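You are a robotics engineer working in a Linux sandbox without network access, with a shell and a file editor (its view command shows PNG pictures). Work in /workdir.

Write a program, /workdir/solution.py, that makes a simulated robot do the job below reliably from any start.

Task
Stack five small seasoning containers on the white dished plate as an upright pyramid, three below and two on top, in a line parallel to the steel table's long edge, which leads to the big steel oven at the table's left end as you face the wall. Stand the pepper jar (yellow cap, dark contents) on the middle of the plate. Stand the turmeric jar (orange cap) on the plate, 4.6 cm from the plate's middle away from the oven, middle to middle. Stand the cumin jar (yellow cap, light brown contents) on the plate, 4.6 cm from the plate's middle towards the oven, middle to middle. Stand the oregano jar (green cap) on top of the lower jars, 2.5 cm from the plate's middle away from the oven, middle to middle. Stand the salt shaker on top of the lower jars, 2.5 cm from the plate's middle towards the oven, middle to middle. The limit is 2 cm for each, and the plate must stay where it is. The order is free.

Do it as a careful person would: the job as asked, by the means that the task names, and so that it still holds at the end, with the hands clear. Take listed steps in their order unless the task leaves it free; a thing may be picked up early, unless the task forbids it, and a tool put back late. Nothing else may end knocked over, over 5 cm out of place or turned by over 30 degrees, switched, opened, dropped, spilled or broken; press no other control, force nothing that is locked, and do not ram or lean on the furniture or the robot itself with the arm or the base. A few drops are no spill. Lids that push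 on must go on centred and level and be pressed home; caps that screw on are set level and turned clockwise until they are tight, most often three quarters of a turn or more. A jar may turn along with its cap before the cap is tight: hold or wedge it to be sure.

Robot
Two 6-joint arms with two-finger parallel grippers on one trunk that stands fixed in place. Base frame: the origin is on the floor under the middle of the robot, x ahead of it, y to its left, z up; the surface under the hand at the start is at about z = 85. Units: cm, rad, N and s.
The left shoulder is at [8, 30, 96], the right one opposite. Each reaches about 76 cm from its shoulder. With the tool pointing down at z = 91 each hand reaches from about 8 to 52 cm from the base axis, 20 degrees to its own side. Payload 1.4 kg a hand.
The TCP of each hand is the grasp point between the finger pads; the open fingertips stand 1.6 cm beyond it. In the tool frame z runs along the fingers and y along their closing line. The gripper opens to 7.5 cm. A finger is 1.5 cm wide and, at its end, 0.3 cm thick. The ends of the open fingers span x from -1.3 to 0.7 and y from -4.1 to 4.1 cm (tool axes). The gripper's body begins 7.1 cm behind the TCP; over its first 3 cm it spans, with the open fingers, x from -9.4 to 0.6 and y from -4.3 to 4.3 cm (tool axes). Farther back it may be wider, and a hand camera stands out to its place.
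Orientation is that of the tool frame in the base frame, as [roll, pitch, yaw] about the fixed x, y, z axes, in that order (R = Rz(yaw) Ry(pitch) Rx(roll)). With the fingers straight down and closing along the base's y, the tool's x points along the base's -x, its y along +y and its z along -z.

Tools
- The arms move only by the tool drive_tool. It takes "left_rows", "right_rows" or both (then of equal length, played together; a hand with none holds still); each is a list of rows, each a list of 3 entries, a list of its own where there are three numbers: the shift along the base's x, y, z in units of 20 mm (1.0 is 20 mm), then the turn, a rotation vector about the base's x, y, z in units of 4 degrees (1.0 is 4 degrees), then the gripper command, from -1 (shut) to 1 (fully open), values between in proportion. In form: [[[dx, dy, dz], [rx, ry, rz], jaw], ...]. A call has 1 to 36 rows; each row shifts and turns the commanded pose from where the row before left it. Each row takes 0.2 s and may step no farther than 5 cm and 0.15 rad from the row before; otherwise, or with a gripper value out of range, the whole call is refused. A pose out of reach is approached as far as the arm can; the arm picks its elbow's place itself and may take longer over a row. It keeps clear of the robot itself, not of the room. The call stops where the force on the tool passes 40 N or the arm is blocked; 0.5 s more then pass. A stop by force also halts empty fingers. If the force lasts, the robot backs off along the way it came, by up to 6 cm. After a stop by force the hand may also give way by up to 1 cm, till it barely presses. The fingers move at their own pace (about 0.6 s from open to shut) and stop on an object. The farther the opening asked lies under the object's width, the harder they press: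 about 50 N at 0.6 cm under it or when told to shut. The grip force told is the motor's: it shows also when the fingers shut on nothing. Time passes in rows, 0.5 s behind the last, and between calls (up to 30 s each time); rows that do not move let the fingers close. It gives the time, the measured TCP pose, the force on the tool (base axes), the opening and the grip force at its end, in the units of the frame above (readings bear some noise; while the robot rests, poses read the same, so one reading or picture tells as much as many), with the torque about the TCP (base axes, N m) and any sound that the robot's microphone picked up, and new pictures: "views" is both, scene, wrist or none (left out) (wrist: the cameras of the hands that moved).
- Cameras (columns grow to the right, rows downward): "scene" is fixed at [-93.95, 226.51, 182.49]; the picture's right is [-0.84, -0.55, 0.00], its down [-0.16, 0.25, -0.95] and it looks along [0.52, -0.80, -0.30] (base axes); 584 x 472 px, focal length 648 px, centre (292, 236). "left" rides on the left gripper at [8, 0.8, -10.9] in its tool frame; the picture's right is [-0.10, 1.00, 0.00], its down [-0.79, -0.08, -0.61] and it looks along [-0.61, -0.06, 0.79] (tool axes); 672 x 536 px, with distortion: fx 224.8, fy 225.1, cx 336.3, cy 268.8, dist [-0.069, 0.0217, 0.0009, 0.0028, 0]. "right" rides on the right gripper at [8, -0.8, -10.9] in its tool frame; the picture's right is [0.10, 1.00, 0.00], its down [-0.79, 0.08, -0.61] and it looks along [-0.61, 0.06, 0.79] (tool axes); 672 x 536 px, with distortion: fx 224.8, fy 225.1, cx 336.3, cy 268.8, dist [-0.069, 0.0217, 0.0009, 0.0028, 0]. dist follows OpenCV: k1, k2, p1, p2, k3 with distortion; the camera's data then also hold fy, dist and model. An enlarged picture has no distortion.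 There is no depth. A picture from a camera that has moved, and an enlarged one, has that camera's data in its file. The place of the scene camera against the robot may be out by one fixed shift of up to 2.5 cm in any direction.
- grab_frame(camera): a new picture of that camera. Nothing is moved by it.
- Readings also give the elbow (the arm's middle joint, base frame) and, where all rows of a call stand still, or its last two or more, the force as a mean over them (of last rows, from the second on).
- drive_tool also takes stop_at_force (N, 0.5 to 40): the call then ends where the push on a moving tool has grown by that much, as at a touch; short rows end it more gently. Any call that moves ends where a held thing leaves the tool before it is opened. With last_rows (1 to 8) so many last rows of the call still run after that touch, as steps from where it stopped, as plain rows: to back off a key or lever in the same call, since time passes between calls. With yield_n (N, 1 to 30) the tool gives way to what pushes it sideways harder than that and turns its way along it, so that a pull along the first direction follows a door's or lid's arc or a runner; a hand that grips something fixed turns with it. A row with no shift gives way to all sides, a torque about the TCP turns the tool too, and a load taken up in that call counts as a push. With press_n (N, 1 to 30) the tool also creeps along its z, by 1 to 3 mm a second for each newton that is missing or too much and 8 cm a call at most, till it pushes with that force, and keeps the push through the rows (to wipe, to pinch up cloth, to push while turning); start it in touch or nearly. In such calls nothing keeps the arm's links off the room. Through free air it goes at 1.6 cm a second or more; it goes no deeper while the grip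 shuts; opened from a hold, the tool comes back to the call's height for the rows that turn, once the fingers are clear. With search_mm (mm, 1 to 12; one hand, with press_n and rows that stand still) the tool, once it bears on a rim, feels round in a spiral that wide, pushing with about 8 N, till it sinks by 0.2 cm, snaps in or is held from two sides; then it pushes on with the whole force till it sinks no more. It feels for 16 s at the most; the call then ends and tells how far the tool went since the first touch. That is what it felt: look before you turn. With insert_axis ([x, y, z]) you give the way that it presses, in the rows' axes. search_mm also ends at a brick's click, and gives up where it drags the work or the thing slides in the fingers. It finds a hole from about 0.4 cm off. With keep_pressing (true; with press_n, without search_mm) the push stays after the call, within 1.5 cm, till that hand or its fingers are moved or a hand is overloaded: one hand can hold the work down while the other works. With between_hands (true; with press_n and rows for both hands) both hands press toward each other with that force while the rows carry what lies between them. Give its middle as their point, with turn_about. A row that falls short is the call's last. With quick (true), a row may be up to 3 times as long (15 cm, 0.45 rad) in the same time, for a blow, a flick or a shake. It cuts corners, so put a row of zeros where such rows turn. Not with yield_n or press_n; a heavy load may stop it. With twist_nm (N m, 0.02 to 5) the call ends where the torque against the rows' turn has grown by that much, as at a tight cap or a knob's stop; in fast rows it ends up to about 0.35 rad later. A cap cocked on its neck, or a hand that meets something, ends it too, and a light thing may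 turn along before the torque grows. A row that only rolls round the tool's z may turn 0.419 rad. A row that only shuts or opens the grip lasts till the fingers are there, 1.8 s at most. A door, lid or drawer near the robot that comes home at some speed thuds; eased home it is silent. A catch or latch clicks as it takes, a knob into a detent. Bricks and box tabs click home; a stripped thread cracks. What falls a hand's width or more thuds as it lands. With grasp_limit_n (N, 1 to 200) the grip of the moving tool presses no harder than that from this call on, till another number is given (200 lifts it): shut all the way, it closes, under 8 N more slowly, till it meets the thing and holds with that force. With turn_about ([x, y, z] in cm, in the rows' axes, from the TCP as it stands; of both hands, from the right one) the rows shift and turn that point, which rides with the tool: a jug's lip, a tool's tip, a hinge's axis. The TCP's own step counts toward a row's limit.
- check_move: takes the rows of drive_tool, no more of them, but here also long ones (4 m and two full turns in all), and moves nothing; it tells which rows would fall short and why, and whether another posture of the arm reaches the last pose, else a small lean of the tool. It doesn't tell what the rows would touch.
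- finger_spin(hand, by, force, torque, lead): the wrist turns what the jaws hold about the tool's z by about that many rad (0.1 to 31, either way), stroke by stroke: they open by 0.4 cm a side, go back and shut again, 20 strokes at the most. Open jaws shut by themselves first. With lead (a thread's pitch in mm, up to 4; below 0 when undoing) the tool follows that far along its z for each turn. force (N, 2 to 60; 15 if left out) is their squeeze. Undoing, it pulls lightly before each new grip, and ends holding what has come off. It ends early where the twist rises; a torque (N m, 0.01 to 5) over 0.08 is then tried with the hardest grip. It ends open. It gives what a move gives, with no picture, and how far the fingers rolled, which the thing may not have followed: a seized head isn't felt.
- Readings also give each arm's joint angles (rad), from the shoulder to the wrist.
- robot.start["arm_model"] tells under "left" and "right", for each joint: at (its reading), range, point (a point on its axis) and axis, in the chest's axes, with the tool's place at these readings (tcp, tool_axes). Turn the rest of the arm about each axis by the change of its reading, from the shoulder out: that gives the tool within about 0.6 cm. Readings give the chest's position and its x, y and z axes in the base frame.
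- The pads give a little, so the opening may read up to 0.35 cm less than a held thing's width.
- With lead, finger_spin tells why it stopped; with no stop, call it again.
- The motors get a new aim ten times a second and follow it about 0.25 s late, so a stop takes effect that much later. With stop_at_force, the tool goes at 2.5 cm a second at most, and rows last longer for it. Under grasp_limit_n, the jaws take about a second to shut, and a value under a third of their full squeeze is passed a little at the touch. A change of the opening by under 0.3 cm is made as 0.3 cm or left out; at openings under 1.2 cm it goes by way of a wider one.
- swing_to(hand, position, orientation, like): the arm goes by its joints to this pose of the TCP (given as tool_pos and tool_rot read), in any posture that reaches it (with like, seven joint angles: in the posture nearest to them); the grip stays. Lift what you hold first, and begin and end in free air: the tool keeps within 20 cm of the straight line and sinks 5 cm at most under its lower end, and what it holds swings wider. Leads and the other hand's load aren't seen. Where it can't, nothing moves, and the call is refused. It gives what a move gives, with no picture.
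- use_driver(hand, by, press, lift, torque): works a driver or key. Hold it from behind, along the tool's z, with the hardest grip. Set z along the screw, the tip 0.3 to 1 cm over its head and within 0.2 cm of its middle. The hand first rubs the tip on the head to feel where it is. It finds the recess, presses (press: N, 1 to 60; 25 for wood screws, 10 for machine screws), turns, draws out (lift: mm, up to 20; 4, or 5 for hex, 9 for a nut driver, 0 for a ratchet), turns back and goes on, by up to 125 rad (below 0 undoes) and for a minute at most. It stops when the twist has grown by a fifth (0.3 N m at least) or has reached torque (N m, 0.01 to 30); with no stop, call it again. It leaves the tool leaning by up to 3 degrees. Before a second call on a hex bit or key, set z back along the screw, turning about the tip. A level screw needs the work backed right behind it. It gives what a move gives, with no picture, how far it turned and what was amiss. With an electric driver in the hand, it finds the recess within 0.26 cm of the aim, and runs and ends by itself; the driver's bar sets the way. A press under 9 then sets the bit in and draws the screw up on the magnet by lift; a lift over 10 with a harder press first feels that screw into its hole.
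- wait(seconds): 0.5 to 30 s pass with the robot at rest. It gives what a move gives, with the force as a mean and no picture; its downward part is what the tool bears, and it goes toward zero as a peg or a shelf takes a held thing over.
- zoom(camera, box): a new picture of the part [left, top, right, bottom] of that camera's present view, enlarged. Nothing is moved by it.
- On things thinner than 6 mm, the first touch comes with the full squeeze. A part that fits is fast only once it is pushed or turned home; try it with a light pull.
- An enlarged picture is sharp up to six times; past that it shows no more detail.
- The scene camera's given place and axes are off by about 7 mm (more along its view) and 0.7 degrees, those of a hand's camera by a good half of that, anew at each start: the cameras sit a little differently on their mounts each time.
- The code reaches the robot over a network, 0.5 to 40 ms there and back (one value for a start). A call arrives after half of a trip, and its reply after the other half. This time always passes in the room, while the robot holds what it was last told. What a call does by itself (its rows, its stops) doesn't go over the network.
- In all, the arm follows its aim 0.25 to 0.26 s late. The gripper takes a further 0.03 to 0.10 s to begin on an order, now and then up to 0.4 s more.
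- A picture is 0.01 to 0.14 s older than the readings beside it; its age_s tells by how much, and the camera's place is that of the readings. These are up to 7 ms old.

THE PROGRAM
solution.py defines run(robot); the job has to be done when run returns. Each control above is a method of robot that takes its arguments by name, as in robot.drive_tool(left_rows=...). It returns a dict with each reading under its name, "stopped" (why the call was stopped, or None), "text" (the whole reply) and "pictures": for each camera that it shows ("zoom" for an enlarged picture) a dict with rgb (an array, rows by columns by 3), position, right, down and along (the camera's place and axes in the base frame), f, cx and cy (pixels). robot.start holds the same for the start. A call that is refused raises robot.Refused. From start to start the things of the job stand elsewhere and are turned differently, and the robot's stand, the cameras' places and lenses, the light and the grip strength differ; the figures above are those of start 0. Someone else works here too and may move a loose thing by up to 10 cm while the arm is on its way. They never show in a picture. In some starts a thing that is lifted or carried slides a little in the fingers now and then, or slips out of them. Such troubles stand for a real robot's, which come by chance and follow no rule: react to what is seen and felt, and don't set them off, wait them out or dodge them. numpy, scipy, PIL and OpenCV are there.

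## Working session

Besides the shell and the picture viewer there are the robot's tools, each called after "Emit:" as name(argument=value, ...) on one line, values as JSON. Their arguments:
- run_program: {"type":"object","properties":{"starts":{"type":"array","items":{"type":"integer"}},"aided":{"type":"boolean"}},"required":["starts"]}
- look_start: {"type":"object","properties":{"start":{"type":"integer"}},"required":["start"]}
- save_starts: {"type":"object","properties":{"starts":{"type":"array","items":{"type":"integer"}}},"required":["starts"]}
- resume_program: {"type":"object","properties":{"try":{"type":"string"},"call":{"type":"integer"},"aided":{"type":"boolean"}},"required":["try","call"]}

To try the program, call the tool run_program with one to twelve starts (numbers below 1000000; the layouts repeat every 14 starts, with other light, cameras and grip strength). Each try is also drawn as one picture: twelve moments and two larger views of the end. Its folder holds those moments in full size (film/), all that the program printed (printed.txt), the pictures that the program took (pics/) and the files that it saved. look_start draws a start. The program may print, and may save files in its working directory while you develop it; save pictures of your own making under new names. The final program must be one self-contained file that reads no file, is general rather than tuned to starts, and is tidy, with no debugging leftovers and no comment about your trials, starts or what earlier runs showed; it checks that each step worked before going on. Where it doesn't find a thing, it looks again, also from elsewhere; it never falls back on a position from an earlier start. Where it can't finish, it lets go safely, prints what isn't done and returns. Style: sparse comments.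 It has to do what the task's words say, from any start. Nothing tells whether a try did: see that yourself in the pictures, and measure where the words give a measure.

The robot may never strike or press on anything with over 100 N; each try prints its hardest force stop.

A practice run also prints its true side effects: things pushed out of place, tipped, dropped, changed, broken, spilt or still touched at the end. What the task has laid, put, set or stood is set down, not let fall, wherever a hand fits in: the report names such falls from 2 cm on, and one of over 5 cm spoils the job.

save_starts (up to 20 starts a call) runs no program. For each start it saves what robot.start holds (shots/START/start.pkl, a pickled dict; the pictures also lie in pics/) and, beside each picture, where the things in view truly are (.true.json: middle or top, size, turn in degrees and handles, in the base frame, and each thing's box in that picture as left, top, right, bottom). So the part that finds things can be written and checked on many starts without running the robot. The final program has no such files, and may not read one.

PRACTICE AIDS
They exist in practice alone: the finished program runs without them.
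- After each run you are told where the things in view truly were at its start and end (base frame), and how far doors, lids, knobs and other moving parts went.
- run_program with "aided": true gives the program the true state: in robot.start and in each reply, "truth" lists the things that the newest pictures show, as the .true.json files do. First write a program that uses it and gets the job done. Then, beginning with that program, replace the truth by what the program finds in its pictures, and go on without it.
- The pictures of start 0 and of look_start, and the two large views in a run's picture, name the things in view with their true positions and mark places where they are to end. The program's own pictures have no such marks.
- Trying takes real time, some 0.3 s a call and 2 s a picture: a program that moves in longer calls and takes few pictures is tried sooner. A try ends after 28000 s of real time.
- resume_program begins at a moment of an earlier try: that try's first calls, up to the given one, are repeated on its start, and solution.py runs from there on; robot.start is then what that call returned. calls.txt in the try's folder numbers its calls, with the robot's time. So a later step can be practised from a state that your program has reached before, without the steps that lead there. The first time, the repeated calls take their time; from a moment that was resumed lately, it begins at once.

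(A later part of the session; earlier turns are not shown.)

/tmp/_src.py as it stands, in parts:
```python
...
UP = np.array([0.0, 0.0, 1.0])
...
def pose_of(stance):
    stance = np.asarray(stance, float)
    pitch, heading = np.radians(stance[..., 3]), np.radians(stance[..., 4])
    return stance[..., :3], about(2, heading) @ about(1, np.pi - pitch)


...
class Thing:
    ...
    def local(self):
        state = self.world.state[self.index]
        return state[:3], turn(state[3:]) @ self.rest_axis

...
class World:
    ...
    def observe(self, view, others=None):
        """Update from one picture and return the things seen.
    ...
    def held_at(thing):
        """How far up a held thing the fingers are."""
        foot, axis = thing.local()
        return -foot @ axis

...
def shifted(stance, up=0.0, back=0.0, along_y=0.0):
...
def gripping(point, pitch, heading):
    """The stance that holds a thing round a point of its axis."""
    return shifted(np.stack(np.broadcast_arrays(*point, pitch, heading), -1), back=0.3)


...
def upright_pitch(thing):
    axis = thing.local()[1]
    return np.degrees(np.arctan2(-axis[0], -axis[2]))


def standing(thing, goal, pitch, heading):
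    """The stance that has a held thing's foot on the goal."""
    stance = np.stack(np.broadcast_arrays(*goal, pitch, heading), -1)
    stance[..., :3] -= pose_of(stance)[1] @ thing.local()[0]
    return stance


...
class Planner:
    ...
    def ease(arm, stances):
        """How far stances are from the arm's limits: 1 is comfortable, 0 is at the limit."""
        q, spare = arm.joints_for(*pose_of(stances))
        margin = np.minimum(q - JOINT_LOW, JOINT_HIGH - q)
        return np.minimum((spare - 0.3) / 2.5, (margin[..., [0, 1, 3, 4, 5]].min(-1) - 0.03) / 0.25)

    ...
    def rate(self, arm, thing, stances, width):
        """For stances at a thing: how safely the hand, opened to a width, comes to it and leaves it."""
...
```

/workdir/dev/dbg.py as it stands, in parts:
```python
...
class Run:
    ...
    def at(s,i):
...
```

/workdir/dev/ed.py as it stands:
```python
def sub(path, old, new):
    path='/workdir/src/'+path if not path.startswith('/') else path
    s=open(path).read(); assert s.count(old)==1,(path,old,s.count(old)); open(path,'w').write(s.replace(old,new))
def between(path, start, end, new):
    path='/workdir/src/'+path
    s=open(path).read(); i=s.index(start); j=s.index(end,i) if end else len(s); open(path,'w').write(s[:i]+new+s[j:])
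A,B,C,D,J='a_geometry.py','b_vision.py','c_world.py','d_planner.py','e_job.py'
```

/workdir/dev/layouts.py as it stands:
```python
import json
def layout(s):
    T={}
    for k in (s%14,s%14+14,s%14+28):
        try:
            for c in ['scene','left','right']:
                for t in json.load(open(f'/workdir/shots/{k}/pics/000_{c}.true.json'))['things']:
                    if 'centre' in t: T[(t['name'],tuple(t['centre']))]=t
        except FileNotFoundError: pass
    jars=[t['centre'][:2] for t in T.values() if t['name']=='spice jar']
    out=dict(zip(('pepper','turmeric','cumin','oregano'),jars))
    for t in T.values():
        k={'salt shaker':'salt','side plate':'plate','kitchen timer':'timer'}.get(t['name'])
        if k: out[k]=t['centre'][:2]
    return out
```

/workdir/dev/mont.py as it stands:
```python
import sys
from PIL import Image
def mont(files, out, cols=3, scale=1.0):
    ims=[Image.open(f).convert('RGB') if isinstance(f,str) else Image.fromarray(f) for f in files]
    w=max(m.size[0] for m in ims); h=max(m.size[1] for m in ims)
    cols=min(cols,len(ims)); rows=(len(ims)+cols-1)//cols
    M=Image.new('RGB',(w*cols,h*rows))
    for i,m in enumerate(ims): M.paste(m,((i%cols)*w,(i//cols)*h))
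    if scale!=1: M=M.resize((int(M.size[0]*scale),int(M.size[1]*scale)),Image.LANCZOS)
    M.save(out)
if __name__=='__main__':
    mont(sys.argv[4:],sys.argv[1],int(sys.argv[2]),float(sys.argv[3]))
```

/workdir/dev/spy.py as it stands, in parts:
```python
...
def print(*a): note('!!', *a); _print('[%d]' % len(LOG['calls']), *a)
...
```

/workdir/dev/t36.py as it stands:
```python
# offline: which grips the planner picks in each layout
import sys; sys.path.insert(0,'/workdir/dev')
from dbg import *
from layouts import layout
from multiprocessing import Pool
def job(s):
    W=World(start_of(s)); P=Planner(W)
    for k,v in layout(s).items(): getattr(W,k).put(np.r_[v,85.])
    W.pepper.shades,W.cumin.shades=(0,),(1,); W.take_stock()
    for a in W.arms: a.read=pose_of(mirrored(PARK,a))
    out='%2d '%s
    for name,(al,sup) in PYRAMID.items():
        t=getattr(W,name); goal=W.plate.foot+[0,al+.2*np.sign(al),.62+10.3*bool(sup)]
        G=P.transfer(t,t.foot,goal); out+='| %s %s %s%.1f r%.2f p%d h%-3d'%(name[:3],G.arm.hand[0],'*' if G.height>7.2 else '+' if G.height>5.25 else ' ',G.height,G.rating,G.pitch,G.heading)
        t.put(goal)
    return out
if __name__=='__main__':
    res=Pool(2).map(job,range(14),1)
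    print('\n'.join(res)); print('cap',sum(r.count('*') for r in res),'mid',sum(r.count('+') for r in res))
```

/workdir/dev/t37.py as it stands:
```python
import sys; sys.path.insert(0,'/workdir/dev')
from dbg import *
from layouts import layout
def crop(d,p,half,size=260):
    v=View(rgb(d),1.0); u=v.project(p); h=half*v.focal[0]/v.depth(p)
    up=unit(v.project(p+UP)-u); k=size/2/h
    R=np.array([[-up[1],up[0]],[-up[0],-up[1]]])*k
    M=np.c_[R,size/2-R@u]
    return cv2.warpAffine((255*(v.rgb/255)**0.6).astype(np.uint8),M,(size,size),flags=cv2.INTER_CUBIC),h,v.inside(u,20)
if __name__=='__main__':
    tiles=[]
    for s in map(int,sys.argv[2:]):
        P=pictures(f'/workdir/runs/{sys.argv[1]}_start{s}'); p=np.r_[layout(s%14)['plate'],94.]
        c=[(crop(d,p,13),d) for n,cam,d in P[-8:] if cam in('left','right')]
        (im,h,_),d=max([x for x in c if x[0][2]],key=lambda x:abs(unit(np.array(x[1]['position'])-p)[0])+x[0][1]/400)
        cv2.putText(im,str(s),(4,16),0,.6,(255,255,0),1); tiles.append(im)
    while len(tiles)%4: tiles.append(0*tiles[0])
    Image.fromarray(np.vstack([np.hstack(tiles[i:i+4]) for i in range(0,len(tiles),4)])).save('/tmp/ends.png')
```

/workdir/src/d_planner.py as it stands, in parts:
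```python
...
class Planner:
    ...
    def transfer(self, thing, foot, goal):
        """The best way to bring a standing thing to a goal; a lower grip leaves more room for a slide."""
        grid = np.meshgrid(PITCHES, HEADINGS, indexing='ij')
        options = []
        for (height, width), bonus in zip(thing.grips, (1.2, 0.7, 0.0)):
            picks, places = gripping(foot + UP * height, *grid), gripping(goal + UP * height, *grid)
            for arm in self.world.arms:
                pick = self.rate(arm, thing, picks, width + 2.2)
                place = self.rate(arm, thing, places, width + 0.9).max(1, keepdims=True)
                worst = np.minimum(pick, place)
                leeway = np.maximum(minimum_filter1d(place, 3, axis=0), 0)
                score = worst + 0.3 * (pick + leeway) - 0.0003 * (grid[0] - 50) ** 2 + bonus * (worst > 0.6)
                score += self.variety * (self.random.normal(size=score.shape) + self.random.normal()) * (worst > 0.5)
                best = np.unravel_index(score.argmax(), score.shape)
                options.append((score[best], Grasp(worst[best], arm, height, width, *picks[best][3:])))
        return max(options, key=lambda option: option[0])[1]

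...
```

Emit:
run_program(starts=[212,213,4218,9021,50004,70000,140001,280012,420013,560008,700011,980009])

```text
start 212: the program ran to its end; ended at 271 s after 202 calls; force stops 0; side effects: none; picture: runs/026_start212/film.png
truly, at the start (base frame, cm): spice jar middle [49.6, -10.8, 90.0], turned 1.0 degrees; side plate middle [50.2, 7.3, 86.0], turned -90.0 degrees; spice jar middle [55.7, -22.3, 90.0], turned 95.0 degrees; spice jar middle [59.4, 22.1, 90.0], turned -174.0 degrees; spice jar middle [69.9, -2.0, 90.0], turned 5.0 degrees; salt shaker middle [60.0, 31.7, 89.4], turned -161.0 degrees; lid middle [55.7, -22.3, 94.4], turned 95.0 degrees; lid middle [59.4, 22.1, 94.4], turned -174.0 degrees; lid middle [49.6, -10.8, 94.4], turned 1.0 degrees; dial middle [73.0, 8.6, 89.8], turned to 0.0 degrees (shut 0.0, open 355.0); kitchen timer middle [73.0, 8.6, 86.7], turned -90.0 degrees; lid middle [69.9, -2.0, 94.4], turned 5.0 degrees
truly, at the end (base frame, cm): spice jar middle [50.2, 7.5, 90.6], turned 19.0 degrees; side plate middle [50.2, 7.3, 86.0], turned -90.0 degrees; spice jar middle [50.2, 2.8, 90.6], turned 167.0 degrees; spice jar middle [50.2, 12.2, 90.6], turned 114.0 degrees; spice jar middle [50.4, 4.9, 101.0], turned 17.0 degrees; steel table top top [61.6, 45.0, 85.0], turned -90.0 degrees; salt shaker middle [50.4, 10.1, 100.4], turned 121.0 degrees; lid middle [50.2, 12.2, 95.1], turned 114.0 degrees; lid middle [50.4, 4.9, 105.4], turned 17.0 degrees; lid middle [50.2, 7.5, 95.1], turned 19.0 degrees; lid middle [50.2, 2.8, 95.1], turned 167.0 degrees
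truly, parts that move: dial turns from 0 (shut) to 355 (open) degrees: 0 at the start, 0 to 0 on the way, 0 at the end
The pyramid stands.

start 213: the program ran to its end; ended at 280 s after 215 calls; force stops 0; side effects: none; picture: runs/026_start213/film.png
truly, at the start (base frame, cm): spice jar middle [50.9, -10.1, 90.0], turned 176.0 degrees; side plate middle [53.5, 10.0, 86.0], turned -90.0 degrees; spice jar middle [51.2, -29.1, 90.0], turned -89.0 degrees; spice jar middle [62.5, 24.9, 90.0], turned -176.0 degrees; spice jar middle [62.1, -15.5, 90.0], turned 157.0 degrees; steel table top top [66.6, 50.0, 85.0], turned -90.0 degrees; salt shaker middle [59.2, 33.6, 89.4], turned -98.0 degrees; lid middle [51.2, -29.1, 94.4], turned -89.0 degrees; lid middle [62.5, 24.9, 94.4], turned -176.0 degrees; lid middle [50.9, -10.1, 94.4], turned 176.0 degrees; lid middle [62.1, -15.5, 94.4], turned 157.0 degrees; box lid middle [77.6, 38.0, 72.0], turned -90.0 degrees
truly, at the end (base frame, cm): spice jar middle [53.5, 10.0, 90.6], turned -171.0 degrees; side plate middle [53.5, 10.0, 86.0], turned -90.0 degrees; spice jar middle [53.8, 5.3, 90.6], turned -12.0 degrees; spice jar middle [53.6, 14.7, 90.6], turned 100.0 degrees; spice jar middle [53.5, 7.3, 101.0], turned 180.0 degrees; steel table top top [66.6, 50.0, 85.0], turned -90.0 degrees; salt shaker middle [53.7, 12.6, 100.4], turned -163.0 degrees; lid middle [53.6, 14.7, 95.1], turned 100.0 degrees; lid middle [53.5, 7.3, 105.4], turned 180.0 degrees; lid middle [53.5, 10.0, 95.1], turned -171.0 degrees; lid middle [53.8, 5.3, 95.1], turned -12.0 degrees
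truly, parts that move: dial turns from 0 (shut) to 355 (open) degrees: 0 at the start, 0 to 0 on the way, 0 at the end
The pyramid stands.

start 4218: the program ran to its end; ended at 382 s after 297 calls; force stops 0; side effects: none; picture: runs/026_start4218/film.png
truly, at the start (base frame, cm): spice jar middle [50.1, -23.4, 90.0], turned -7.0 degrees; side plate middle [66.5, 3.7, 86.0], turned -90.0 degrees; spice jar middle [61.0, -23.0, 90.0], turned -90.0 degrees; spice jar middle [65.0, 21.5, 90.0], turned -91.0 degrees; spice jar middle [70.1, -18.1, 90.0], turned -180.0 degrees; steel table top top [51.6, 45.0, 85.0], turned -90.0 degrees; salt shaker middle [67.7, 30.3, 89.4], turned 15.0 degrees; lid middle [50.1, -23.4, 94.4], turned -7.0 degrees; lid middle [65.0, 21.5, 94.4], turned -91.0 degrees; lid middle [61.0, -23.0, 94.4], turned -90.0 degrees; lid middle [70.1, -18.1, 94.4], turned -180.0 degrees
truly, at the end (base frame, cm): spice jar middle [66.8, 3.8, 90.6], turned 19.0 degrees; side plate middle [66.5, 3.7, 86.0], turned -90.0 degrees; spice jar middle [67.0, -1.2, 90.6], turned -36.0 degrees; spice jar middle [66.9, 8.6, 90.6], turned -115.0 degrees; spice jar middle [67.1, 1.0, 101.0], turned -168.0 degrees; steel table top top [51.6, 45.0, 85.0], turned -90.0 degrees; salt shaker middle [67.1, 6.7, 100.4], turned -3.0 degrees; lid middle [66.9, 8.6, 95.1], turned -115.0 degrees
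truly, parts that move: dial turns from 0 (shut) to 355 (open) degrees: 0 at the start, 0 to 0 on the way, 0 at the end
the cumin has to be taken anew
the cumin has to be taken anew
the cumin has to be taken anew
The pyramid stands.

start 9021: the program ran to its end; ended at 279 s after 207 calls; force stops 0; side effects: none; picture: runs/026_start9021/film.png
truly, at the start (base frame, cm): spice jar middle [56.1, -17.0, 90.0], turned -97.0 degrees; side plate middle [57.5, 3.0, 86.0], turned -90.0 degrees; spice jar middle [57.5, -23.0, 90.0], turned -90.0 degrees; spice jar middle [65.3, 28.3, 90.0], turned -179.0 degrees; spice jar middle [74.9, -11.1, 90.0], turned -163.0 degrees; salt shaker middle [59.3, 26.9, 89.4], turned 178.0 degrees; lid middle [57.5, -23.0, 94.4], turned -90.0 degrees; lid middle [56.1, -17.0, 94.4], turned -97.0 degrees; lid middle [65.3, 28.3, 94.4], turned -179.0 degrees; lid middle [74.9, -11.1, 94.4], turned -163.0 degrees
truly, at the end (base frame, cm): spice jar middle [57.5, 3.3, 90.6], turned -31.0 degrees; side plate middle [57.5, 3.0, 86.0], turned -90.0 degrees; spice jar middle [57.5, -1.5, 90.6], turned -31.0 degrees; spice jar middle [57.7, 8.0, 90.6], turned 115.0 degrees; spice jar middle [57.7, 0.6, 101.0], turned -151.0 degrees; steel table top top [71.6, 45.0, 85.0], turned -90.0 degrees; salt shaker middle [57.6, 5.8, 100.4], turned 142.0 degrees; lid middle [57.7, 8.0, 95.1], turned 115.0 degrees; lid middle [57.7, 0.6, 105.4], turned -151.0 degrees; lid middle [57.5, 3.3, 95.1], turned -31.0 degrees
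truly, parts that move: dial turns from 0 (shut) to 355 (open) degrees: 0 at the start, 0 to 0 on the way, 0 at the end
The pyramid stands.

start 50004: the program ran to its end; ended at 275 s after 210 calls; force stops 0; side effects: none; picture: runs/026_start50004/film.png
truly, at the start (base frame, cm): spice jar middle [53.8, -34.6, 90.0], turned 179.0 degrees; side plate middle [59.7, -8.5, 86.0], turned -90.0 degrees; spice jar middle [66.5, -49.4, 90.0], turned 90.0 degrees; spice jar middle [69.3, 5.2, 90.0], turned 91.0 degrees; spice jar middle [76.9, -28.3, 90.0], turned 24.0 degrees; salt shaker middle [47.6, 10.0, 89.4], turned 97.0 degrees; lid middle [53.8, -34.6, 94.4], turned 179.0 degrees; lid middle [69.3, 5.2, 94.4], turned 91.0 degrees; lid middle [66.5, -49.4, 94.4], turned 90.0 degrees; box lid middle [77.6, 33.0, 72.0], turned -90.0 degrees
truly, at the end (base frame, cm): spice jar middle [59.9, -8.4, 90.6], turned -156.0 degrees; side plate middle [59.7, -8.5, 86.0], turned -90.0 degrees; spice jar middle [60.0, -13.0, 90.6], turned 174.0 degrees; spice jar middle [60.0, -3.6, 90.6], turned 43.0 degrees; spice jar middle [60.2, -11.0, 101.0], turned 41.0 degrees; steel table top top [66.6, 45.0, 85.0], turned -90.0 degrees; salt shaker middle [60.2, -5.7, 100.4], turned 105.0 degrees; lid middle [60.2, -11.0, 105.4], turned 41.0 degrees; lid middle [60.0, -13.0, 95.1], turned 174.0 degrees; lid middle [59.9, -8.4, 95.1], turned -156.0 degrees; lid middle [60.0, -3.6, 95.1], turned 43.0 degrees
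truly, parts that move: dial turns from 0 (shut) to 355 (open) degrees: 0 at the start, 0 to 0 on the way, 0 at the end
The pyramid stands.

start 70000: the program ran to its end; ended at 263 s after 202 calls; force stops 0; side effects: none; picture: runs/026_start70000/film.png
truly, at the start (base frame, cm): spice jar middle [44.0, 4.5, 90.0], turned -90.0 degrees; side plate middle [53.3, 25.6, 86.0], turned -90.0 degrees; spice jar middle [59.0, -4.0, 90.0], turned 7.0 degrees; spice jar middle [62.8, 40.6, 90.0], turned -97.0 degrees; spice jar middle [51.2, 8.2, 90.0], turned -87.0 degrees; steel table top top [56.6, 45.0, 85.0], turned -90.0 degrees; salt shaker middle [42.5, 43.3, 89.4], turned 77.0 degrees; lid middle [51.2, 8.2, 94.4], turned -87.0 degrees; lid middle [62.8, 40.6, 94.4], turned -97.0 degrees; lid middle [44.0, 4.5, 94.4], turned -90.0 degrees; dial middle [68.0, 22.5, 89.8], turned to 0.0 degrees (shut 0.0, open 355.0); kitchen timer middle [68.0, 22.5, 86.7], turned -90.0 degrees; box lid middle [67.6, 33.0, 72.0], turned -90.0 degrees; lid middle [59.0, -4.0, 94.4], turned 7.0 degrees; box lid middle [67.6, -11.0, 72.0], turned -90.0 degrees
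truly, at the end (base frame, cm): spice jar middle [53.4, 25.6, 90.6], turned -72.0 degrees; side plate middle [53.3, 25.6, 86.0], turned -90.0 degrees; spice jar middle [53.3, 20.9, 90.6], turned 79.0 degrees; spice jar middle [53.6, 30.3, 90.6], turned -168.0 degrees; spice jar middle [53.3, 23.2, 101.0], turned -69.0 degrees; steel table top top [56.6, 45.0, 85.0], turned -90.0 degrees; salt shaker middle [53.5, 28.0, 100.4], turned -7.0 degrees; lid middle [53.3, 23.2, 105.4], turned -69.0 degrees; lid middle [53.6, 30.3, 95.1], turned -168.0 degrees; lid middle [53.4, 25.6, 95.1], turned -72.0 degrees; lid middle [53.3, 20.9, 95.1], turned 79.0 degrees; dial middle [68.0, 22.5, 89.8], turned to 0.0 degrees (shut 0.0, open 355.0); kitchen timer middle [68.0, 22.5, 86.7], turned -90.0 degrees
truly, parts that move: dial turns from 0 (shut) to 355 (open) degrees: 0 at the start, 0 to 0 on the way, 0 at the end
The pyramid stands.

start 140001: the program ran to its end; ended at 277 s after 208 calls; force stops 0; side effects: none; picture: runs/026_start140001/film.png
truly, at the start (base frame, cm): spice jar middle [42.6, -8.6, 90.0], turned -92.0 degrees; side plate middle [58.7, 16.8, 86.0], turned -90.0 degrees; spice jar middle [48.5, -26.8, 90.0], turned 177.0 degrees; spice jar middle [70.3, 41.2, 90.0], turned -2.0 degrees; spice jar middle [50.4, -4.8, 90.0], turned -14.0 degrees; salt shaker middle [46.2, 30.7, 89.4], turned 96.0 degrees; lid middle [48.5, -26.8, 94.4], turned 177.0 degrees; lid middle [42.6, -8.6, 94.4], turned -92.0 degrees; lid middle [50.4, -4.8, 94.4], turned -14.0 degrees; lid middle [70.3, 41.2, 94.4], turned -2.0 degrees; box lid middle [72.6, 33.0, 72.0], turned -90.0 degrees; dial middle [73.0, 13.1, 89.8], turned to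 0.0 degrees (shut 0.0, open 355.0); kitchen timer middle [73.0, 13.1, 86.7], turned -90.0 degrees
truly, at the end (base frame, cm): spice jar middle [58.7, 16.9, 90.6], turned -67.0 degrees; side plate middle [58.7, 16.8, 86.0], turned -90.0 degrees; spice jar middle [58.8, 12.2, 90.6], turned -111.0 degrees; spice jar middle [58.6, 21.7, 90.6], turned -81.0 degrees; spice jar middle [58.8, 14.5, 101.0], turned 3.0 degrees; steel table top top [61.6, 45.0, 85.0], turned -90.0 degrees; salt shaker middle [58.6, 19.4, 100.4], turned 42.0 degrees; lid middle [58.6, 21.7, 95.1], turned -81.0 degrees; lid middle [58.8, 14.5, 105.4], turned 3.0 degrees; lid middle [58.7, 16.9, 95.1], turned -67.0 degrees; lid middle [58.8, 12.2, 95.1], turned -111.0 degrees
truly, parts that move: dial turns from 0 (shut) to 355 (open) degrees: 0 at the start, 0 to 0 on the way, 0 at the end
The pyramid stands.

start 280012: the program ran to its end; ended at 268 s after 198 calls; force stops 0; side effects: none; picture: runs/026_start280012/film.png
truly, at the start (base frame, cm): spice jar middle [47.0, 2.5, 90.0], turned 171.0 degrees; side plate middle [56.0, 25.0, 86.0], turned -90.0 degrees; spice jar middle [53.0, 1.6, 90.0], turned -90.0 degrees; spice jar middle [61.0, 47.6, 90.0], turned -90.0 degrees; spice jar middle [70.0, 11.7, 90.0], turned 177.0 degrees; steel table top top [61.6, 50.0, 85.0], turned -90.0 degrees; salt shaker middle [46.1, 52.0, 89.4], turned 103.0 degrees; lid middle [61.0, 47.6, 94.4], turned -90.0 degrees; lid middle [47.0, 2.5, 94.4], turned 171.0 degrees; lid middle [53.0, 1.6, 94.4], turned -90.0 degrees; dial middle [73.0, 29.6, 89.8], turned to 0.0 degrees (shut 0.0, open 355.0); kitchen timer middle [73.0, 29.6, 86.7], turned -90.0 degrees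; lid middle [70.0, 11.7, 94.4], turned 177.0 degrees; box lid middle [72.6, 38.0, 72.0], turned -90.0 degrees; box lid middle [72.6, -6.0, 72.0], turned -90.0 degrees
truly, at the end (base frame, cm): spice jar middle [56.1, 25.1, 90.6], turned -159.0 degrees; side plate middle [56.0, 25.0, 86.0], turned -90.0 degrees; spice jar middle [56.1, 20.3, 90.6], turned -68.0 degrees; spice jar middle [56.0, 29.8, 90.6], turned -166.0 degrees; spice jar middle [56.2, 22.6, 101.0], turned 171.0 degrees; steel table top top [61.6, 50.0, 85.0], turned -90.0 degrees; salt shaker middle [56.0, 27.4, 100.4], turned 17.0 degrees; lid middle [56.2, 22.6, 105.4], turned 171.0 degrees; lid middle [56.0, 29.8, 95.1], turned -166.0 degrees; lid middle [56.1, 25.1, 95.1], turned -159.0 degrees; lid middle [56.1, 20.3, 95.1], turned -68.0 degrees; dial middle [73.0, 29.6, 89.8], turned to 0.0 degrees (shut 0.0, open 355.0)
truly, parts that move: dial turns from 0 (shut) to 355 (open) degrees: 0 at the start, 0 to 0 on the way, 0 at the end
The pyramid stands.

start 420013: the program ran to its end; ended at 284 s after 208 calls; force stops 0; side effects: none; picture: runs/026_start420013/film.png
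truly, at the start (base frame, cm): spice jar middle [55.4, -4.8, 90.0], turned -92.0 degrees; side plate middle [50.1, 13.5, 86.0], turned -90.0 degrees; spice jar middle [65.3, -15.5, 90.0], turned -6.0 degrees; spice jar middle [62.0, 35.9, 90.0], turned -86.0 degrees; spice jar middle [63.6, -22.3, 90.0], turned -91.0 degrees; steel table top top [61.6, 50.0, 85.0], turned -90.0 degrees; salt shaker middle [47.3, 31.9, 89.4], turned 24.0 degrees; lid middle [62.0, 35.9, 94.4], turned -86.0 degrees; lid middle [63.6, -22.3, 94.4], turned -91.0 degrees; lid middle [65.3, -15.5, 94.4], turned -6.0 degrees; lid middle [55.4, -4.8, 94.4], turned -92.0 degrees; dial middle [76.3, 10.0, 89.8], turned to 0.0 degrees (shut 0.0, open 355.0); kitchen timer middle [76.3, 10.0, 86.7], turned -90.0 degrees; box lid middle [72.6, -6.0, 72.0], turned -90.0 degrees
truly, at the end (base frame, cm): spice jar middle [50.2, 13.3, 90.6], turned -92.0 degrees; side plate middle [50.1, 13.5, 86.0], turned -90.0 degrees; spice jar middle [49.9, 8.4, 90.6], turned 96.0 degrees; spice jar middle [50.3, 18.1, 90.6], turned -128.0 degrees; spice jar middle [49.9, 10.7, 101.0], turned -60.0 degrees; steel table top top [61.6, 50.0, 85.0], turned -90.0 degrees; salt shaker middle [50.3, 15.5, 100.4], turned -61.0 degrees; lid middle [50.3, 18.1, 95.1], turned -128.0 degrees; lid middle [49.9, 10.7, 105.4], turned -60.0 degrees; lid middle [50.2, 13.3, 95.1], turned -92.0 degrees; lid middle [49.9, 8.4, 95.1], turned 96.0 degrees
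truly, parts that move: dial turns from 0 (shut) to 355 (open) degrees: 0 at the start, 0 to 0 on the way, 0 at the end
The pyramid stands.

start 560008: the program ran to its end; ended at 265 s after 200 calls; force stops 0; side effects: none; picture: runs/026_start560008/film.png
truly, at the start (base frame, cm): spice jar middle [43.6, -38.0, 90.0], turned 94.0 degrees; side plate middle [51.2, -17.3, 86.0], turned -90.0 degrees; spice jar middle [53.8, -42.3, 90.0], turned 93.0 degrees; spice jar middle [53.5, 8.2, 90.0], turned 92.0 degrees; spice jar middle [66.5, -31.4, 90.0], turned -144.0 degrees; salt shaker middle [47.8, 1.4, 89.4], turned -90.0 degrees; lid middle [53.5, 8.2, 94.4], turned 92.0 degrees; lid middle [43.6, -38.0, 94.4], turned 94.0 degrees; lid middle [53.8, -42.3, 94.4], turned 93.0 degrees
truly, at the end (base frame, cm): spice jar middle [51.4, -17.2, 90.6], turned 111.0 degrees; side plate middle [51.2, -17.3, 86.0], turned -90.0 degrees; spice jar middle [51.2, -22.0, 90.6], turned 177.0 degrees; spice jar middle [51.3, -12.5, 90.6], turned 86.0 degrees; spice jar middle [51.5, -19.7, 101.0], turned -132.0 degrees; steel table top top [56.6, 40.0, 85.0], turned -90.0 degrees; salt shaker middle [51.4, -14.8, 100.4], turned -120.0 degrees; lid middle [51.5, -19.7, 105.4], turned -132.0 degrees; lid middle [51.2, -22.0, 95.1], turned 177.0 degrees; lid middle [51.4, -17.2, 95.1], turned 111.0 degrees; lid middle [51.3, -12.5, 95.1], turned 86.0 degrees; dial middle [68.0, -18.5, 89.8], turned to 0.0 degrees (shut 0.0, open 355.0); kitchen timer middle [68.0, -18.5, 86.7], turned -90.0 degrees
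truly, parts that move: dial turns from 0 (shut) to 355 (open) degrees: 0 at the start, 0 to 0 on the way, 0 at the end
The pyramid stands.

start 700011: the program ran to its end; ended at 264 s after 212 calls; force stops 0; side effects: none; picture: runs/026_start700011/film.png
truly, at the start (base frame, cm): spice jar middle [57.7, -31.8, 90.0], turned 175.0 degrees; side plate middle [51.8, -15.6, 86.0], turned -90.0 degrees; spice jar middle [65.2, -38.5, 90.0], turned -93.0 degrees; spice jar middle [60.0, 3.1, 90.0], turned -90.0 degrees; spice jar middle [67.4, -28.6, 90.0], turned 27.0 degrees; steel table top top [61.6, 40.0, 85.0], turned -90.0 degrees; salt shaker middle [43.2, 9.2, 89.4], turned -180.0 degrees; lid middle [57.7, -31.8, 94.4], turned 175.0 degrees; lid middle [65.2, -38.5, 94.4], turned -93.0 degrees; lid middle [67.4, -28.6, 94.4], turned 27.0 degrees; lid middle [60.0, 3.1, 94.4], turned -90.0 degrees; dial middle [73.0, -17.7, 89.8], turned to 0.0 degrees (shut 0.0, open 355.0); kitchen timer middle [73.0, -17.7, 86.7], turned -90.0 degrees; box lid middle [72.6, 28.0, 72.0], turned -90.0 degrees; box lid middle [72.6, -16.0, 72.0], turned -90.0 degrees
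truly, at the end (base frame, cm): spice jar middle [51.6, -15.6, 90.6], turned -167.0 degrees; side plate middle [51.8, -15.6, 86.0], turned -90.0 degrees; spice jar middle [51.7, -20.5, 90.6], turned -13.0 degrees; spice jar middle [52.0, -11.0, 90.6], turned -125.0 degrees; spice jar middle [51.8, -18.1, 101.0], turned 33.0 degrees; steel table top top [61.6, 40.0, 85.0], turned -90.0 degrees; salt shaker middle [52.0, -13.2, 100.4], turned 150.0 degrees; lid middle [51.8, -18.1, 105.4], turned 33.0 degrees; lid middle [51.7, -20.5, 95.1], turned -13.0 degrees; lid middle [51.6, -15.6, 95.1], turned -167.0 degrees; lid middle [52.0, -11.0, 95.1], turned -125.0 degrees
truly, parts that move: dial turns from 0 (shut) to 355 (open) degrees: 0 at the start, 0 to 0 on the way, 0 at the end
The pyramid stands.

start 980009: the program ran to its end; ended at 279 s after 202 calls; force stops 0; side effects: none; picture: runs/026_start980009/film.png
truly, at the start (base frame, cm): spice jar middle [54.0, -8.8, 90.0], turned -90.0 degrees; side plate middle [59.1, 7.8, 86.0], turned -90.0 degrees; spice jar middle [63.3, -29.7, 90.0], turned -90.0 degrees; spice jar middle [61.3, 30.2, 90.0], turned -96.0 degrees; spice jar middle [66.5, -16.7, 90.0], turned -16.0 degrees; steel table top top [66.6, 45.0, 85.0], turned -90.0 degrees; lid middle [63.3, -29.7, 94.4], turned -90.0 degrees; lid middle [54.0, -8.8, 94.4], turned -90.0 degrees; lid middle [66.5, -16.7, 94.4], turned -16.0 degrees; lid middle [61.3, 30.2, 94.4], turned -96.0 degrees
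truly, at the end (base frame, cm): spice jar middle [59.2, 7.8, 90.6], turned -78.0 degrees; side plate middle [59.1, 7.8, 86.0], turned -90.0 degrees; spice jar middle [59.1, 3.0, 90.6], turned -18.0 degrees; spice jar middle [59.2, 12.7, 90.6], turned -174.0 degrees; spice jar middle [59.3, 5.5, 101.0], turned 3.0 degrees; steel table top top [66.6, 45.0, 85.0], turned -90.0 degrees; salt shaker middle [59.2, 10.3, 100.4], turned -155.0 degrees; lid middle [59.2, 12.7, 95.1], turned -174.0 degrees; lid middle [59.3, 5.5, 105.4], turned 3.0 degrees; lid middle [59.2, 7.8, 95.1], turned -78.0 degrees
truly, parts that move: dial turns from 0 (shut) to 355 (open) degrees: 0 at the start, 0 to 0 on the way, 0 at the end
The pyramid stands.
```

```bash
cd /workdir; cat > dev/t39.py <<'EOF'
import sys; sys.path.insert(0,'/workdir/dev')
from dbg import *
for run,i,goal in (('023_start144',49,[66.73,9.63,85.62]),('016_start130',45,[66.4,9.6,85.62])):
    W,v=Run(run).at(i); W.observe(v); P=Planner(W); t=W.cumin; a=t.holder; goal=np.array(goal)
    print(run,'upright',upright_pitch(t),'held',W.held_at(t),t.local()[0], 'ideal', -pose_of([0,0,0,63,0])[1].T@(gripping(UP*5.2,63,0)[:3]))
    H=np.arange(-78.,1,6)
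    for p in (59,61,63,65):
        st=gripping(goal+UP*5.2,p+0*H,H); print(' plan',p,P.rate(a,t,st,5.15).round(1))
    for p in upright_pitch(t)+np.array([-1.5,0,1.5]):
        st=standing(t,goal,p+0*H,H); print(' held %.0f'%p,P.rate(a,t,st,5.1).round(1), 'ease',P.ease(a,shifted(st,up=3.5)).max().round(1))
EOF
python dev/t39.py
```

```text
023_start144 upright 63.40622685287024 held 5.315163482235587 [4.95 0.01 1.98] ideal [4.5  0.   2.63]
 plan 59 [-9.1 -9.1 -9.1  0.5  0.3 -0.1 -0.6 -0.9 -1.1 -1.1 -1.  -1.1 -1.1 -1.1]
 plan 61 [-9.1 -9.1 -9.1  0.6  0.4 -0.2 -0.6 -0.9 -1.1 -1.1 -1.  -1.  -1.1 -1. ]
 plan 63 [-9.1 -9.1 -9.1  0.7  0.3 -0.2 -0.6 -1.  -1.1 -1.1 -1.  -1.  -1.1 -1. ]
 plan 65 [-9.1 -9.1 -9.1  0.7  0.3 -0.2 -0.7 -1.  -1.2 -1.2 -1.  -1.  -1.  -1. ]
 held 62 [-9.1 -9.1 -9.1 -1.2 -1.5 -1.9 -2.1 -2.1 -1.8 -1.6 -1.4 -1.1 -1.2 -1.3] ease 2.3
 held 63 [-9.1 -9.1 -9.1 -0.8 -1.2 -1.6 -1.9 -1.9 -1.7 -1.5 -1.3 -1.2 -1.1 -1.2] ease 2.5
 held 65 [-9.1 -9.1 -9.1 -0.4 -0.9 -1.4 -1.7 -1.8 -1.7 -1.4 -1.3 -1.2 -1.  -1.2] ease 2.8
016_start130 upright 63.24128557906377 held 5.363591948138184 [ 4.98 -0.01  2.04] ideal [4.5  0.   2.63]
 plan 59 [-9.1 -9.1 -9.1  0.5  0.4 -0.1 -0.5 -0.8 -1.  -1.1 -1.  -1.  -1.  -1.1]
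 plan 61 [-9.1 -9.1 -9.1  0.7  0.4 -0.1 -0.5 -0.9 -1.1 -1.1 -1.  -1.  -1.  -1. ]
 plan 63 [-9.1 -9.1 -9.1  0.8  0.4 -0.1 -0.6 -0.9 -1.1 -1.1 -1.  -1.  -1.  -0.9]
 plan 65 [-9.1 -9.1  0.2  0.7  0.4 -0.2 -0.6 -0.9 -1.1 -1.1 -1.  -0.9 -1.  -0.9]
 held 62 [-9.1 -9.1 -9.1 -1.  -1.4 -1.7 -2.  -1.9 -1.7 -1.5 -1.3 -1.1 -1.1 -1.2] ease 2.3
 held 63 [-9.1 -9.1 -9.1 -0.7 -1.  -1.5 -1.8 -1.8 -1.6 -1.4 -1.2 -1.1 -1.  -1.2] ease 2.6
 held 65 [-9.1 -9.1 -9.1 -0.3 -0.8 -1.3 -1.6 -1.7 -1.5 -1.3 -1.2 -1.1 -0.9 -1.1] ease 2.8
```

```bash
cd /workdir; python dev/t36.py > /tmp/before.txt; cat > /tmp/e1.py <<'EOF'
import sys; sys.path.insert(0,'/workdir/dev')
from ed import *
sub(D,"""                place = self.rate(arm, thing, places, width + 0.9).max(1, keepdims=True)
""","""                # No hold is quite as planned, so the place has to suit more than one heading.
                place = minimum_filter1d(self.rate(arm, thing, places, width + 0.9), 2, axis=1).max(1, keepdims=True)
""")
EOF
python /tmp/e1.py; python dev/t36.py > /tmp/after.txt; diff /tmp/before.txt /tmp/after.txt | grep '^>'
```

```text
>  0 | pep l  5.2 r1.32 p51 h-24| tur l *9.4 r0.36 p47 h-24| cum l *9.4 r0.81 p43 h12 | ore l  5.2 r1.35 p51 h-24| sal l  4.2 r1.03 p51 h18 
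>  1 | pep l  5.2 r1.24 p51 h-42| tur r *9.4 r0.67 p75 h6  | cum l  5.2 r0.97 p55 h12 | ore l  5.2 r1.32 p51 h-36| sal l  4.2 r1.09 p55 h0  
>  2 | pep r  5.2 r1.32 p47 h24 | tur r  5.2 r1.28 p51 h6  | cum l  5.2 r1.22 p51 h-6 | ore r  5.2 r0.63 p59 h24 | sal l  4.2 r1.27 p51 h0  
>  3 | pep l  5.2 r1.32 p47 h-42| tur r  5.2 r1.20 p51 h0  | cum l  5.2 r1.10 p51 h12 | ore r  5.2 r1.24 p55 h12 | sal l  4.2 r1.22 p51 h6  
>  4 | pep l  5.2 r0.67 p59 h-48| tur r *9.4 r0.95 p75 h6  | cum l +6.7 r0.80 p67 h-6 | ore r +6.7 r0.91 p67 h12 | sal l +5.3 r0.60 p63 h0  
>  5 | pep r  5.2 r1.22 p51 h-42| tur r  5.2 r1.09 p51 h6  | cum l  5.2 r0.88 p43 h0  | ore r +6.7 r0.69 p67 h18 | sal l  4.2 r1.10 p55 h-6 
>  6 | pep r  5.2 r1.33 p47 h12 | tur r  5.2 r1.13 p55 h-6 | cum l  5.2 r1.10 p51 h-18| ore r  5.2 r1.33 p51 h0  | sal l  4.2 r1.10 p55 h-6 
>  7 | pep r  5.2 r1.29 p47 h24 | tur r  5.2 r1.27 p51 h24 | cum l  5.2 r1.11 p51 h0  | ore l  5.2 r1.05 p51 h-48| sal l  4.2 r1.22 p51 h12 
>  8 | pep r  5.2 r1.36 p47 h-12| tur r  5.2 r1.02 p47 h-12| cum l *9.4 r0.76 p51 h-24| ore r  5.2 r1.37 p51 h0  | sal l  4.2 r0.61 p59 h-36
>  9 | pep l  5.2 r1.32 p47 h-36| tur r  5.2 r1.05 p59 h0  | cum l  5.2 r0.99 p51 h12 | ore r  5.2 r1.08 p59 h12 | sal l  4.2 r1.08 p55 h6  
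> 10 | pep r  5.2 r1.35 p47 h-6 | tur r  5.2 r0.99 p51 h-18| cum l  5.2 r0.96 p59 h-24| ore r +6.7 r0.82 p67 h0  | sal l  4.2 r0.62 p59 h-24
> 11 | pep r  5.2 r1.36 p47 h0  | tur r  5.2 r1.07 p51 h-6 | cum l  5.2 r1.03 p55 h-42| ore r  5.2 r1.37 p51 h6  | sal l  4.2 r0.78 p55 h-30
> 12 | pep l  5.2 r1.33 p47 h-30| tur r *9.4 r0.92 p75 h36 | cum l  5.2 r0.71 p51 h18 | ore l  5.2 r0.97 p59 h6  | sal l  4.2 r1.03 p51 h30 
> 13 | pep l  5.2 r1.33 p43 h-36| tur r  5.2 r1.00 p59 h-30| cum l +6.7 r0.78 p35 h-6 | ore r  5.2 r1.26 p55 h6  | sal l  4.2 r1.23 p51 h0  
> cap 6 mid 6
```

```bash
cd /workdir; cp /tmp/src_024/*.py src/; cmp solution.py runs/026_start980009/solution.py && echo "solution.py = tested file"; grep -nE "open\(|pickle|truth|start ?[0-9]" solution.py; python - <<'EOF'
import numpy as np
E={212:[(50.2,7.3),(50.2,7.5),(50.2,2.8),(50.2,12.2),(50.4,4.9),(50.4,10.1)],
213:[(53.5,10),(53.5,10),(53.8,5.3),(53.6,14.7),(53.5,7.3),(53.7,12.6)],
4218:[(66.5,3.7),(66.8,3.8),(67,-1.2),(66.9,8.6),(67.1,1),(67.1,6.7)],
9021:[(57.5,3),(57.5,3.3),(57.5,-1.5),(57.7,8),(57.7,.6),(57.6,5.8)],
50004:[(59.7,-8.5),(59.9,-8.4),(60,-13),(60,-3.6),(60.2,-11),(60.2,-5.7)],
70000:[(53.3,25.6),(53.4,25.6),(53.3,20.9),(53.6,30.3),(53.3,23.2),(53.5,28)],
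140001:[(58.7,16.8),(58.7,16.9),(58.8,12.2),(58.6,21.7),(58.8,14.5),(58.6,19.4)],
280012:[(56,25),(56.1,25.1),(56.1,20.3),(56,29.8),(56.2,22.6),(56,27.4)],
420013:[(50.1,13.5),(50.2,13.3),(49.9,8.4),(50.3,18.1),(49.9,10.7),(50.3,15.5)],
560008:[(51.2,-17.3),(51.4,-17.2),(51.2,-22),(51.3,-12.5),(51.5,-19.7),(51.4,-14.8)],
700011:[(51.8,-15.6),(51.6,-15.6),(51.7,-20.5),(52,-11),(51.8,-18.1),(52,-13.2)],
980009:[(59.1,7.8),(59.2,7.8),(59.1,3),(59.2,12.7),(59.3,5.5),(59.2,10.3)]}
print({s:float(np.linalg.norm(np.array(e[1:])-e[0]-np.c_[np.zeros(5),[0,-4.6,4.6,-2.5,2.5]],axis=1).max().round(2)) for s,e in E.items()})
EOF
python dev/t37.py 026 212 213 4218 9021 50004 70000 140001 280012 420013 560008 700011 980009
```

```text
solution.py = tested file
{212: 0.36, 213: 0.32, 4218: 0.78, 9021: 0.45, 50004: 0.58, 70000: 0.32, 140001: 0.32, 280012: 0.22, 420013: 0.54, 560008: 0.32, 700011: 0.32, 980009: 0.32}
```

View /tmp/ends.png

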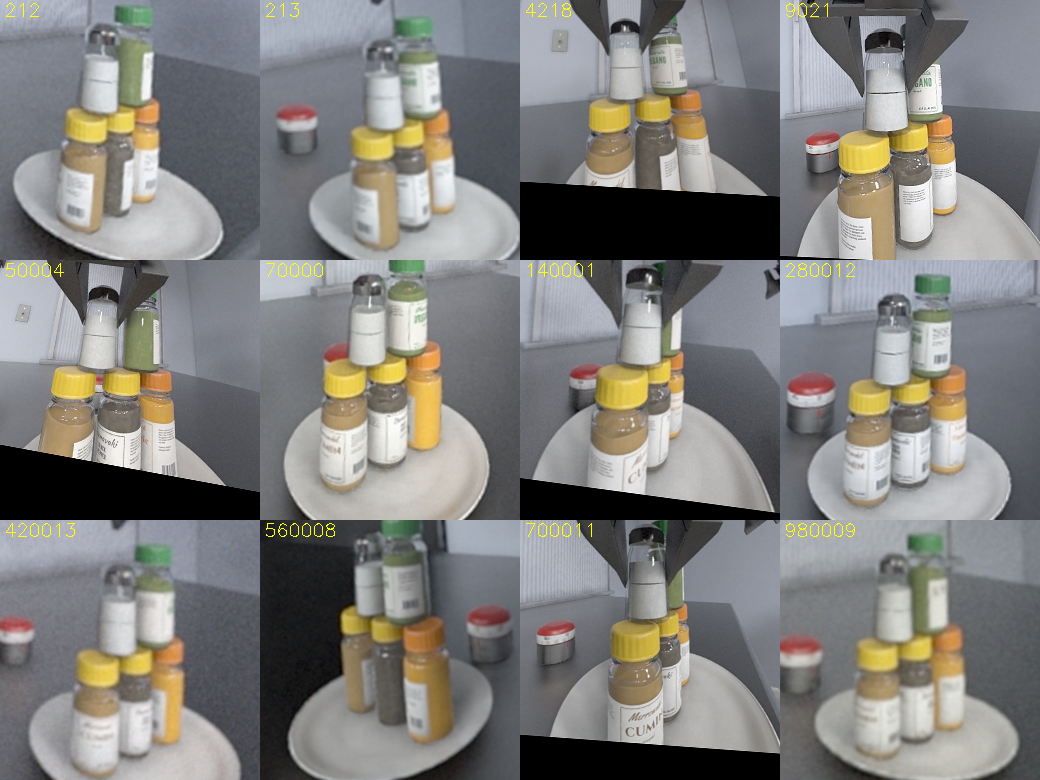

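```bash
cd /workdir; cmp solution.py runs/026_start980009/solution.py && cmp solution.py runs/024_start200/solution.py && echo "solution.py is the tested file"; cat runs/02[46]_*/printed.txt | sort | uniq -c; grep -l "taken anew" runs/02[46]_*/printed.txt | wc -l
```

```text
solution.py is the tested file
     24 The pyramid stands.
      5 the cumin has to be taken anew
      2 the salt has to be taken anew
5
```

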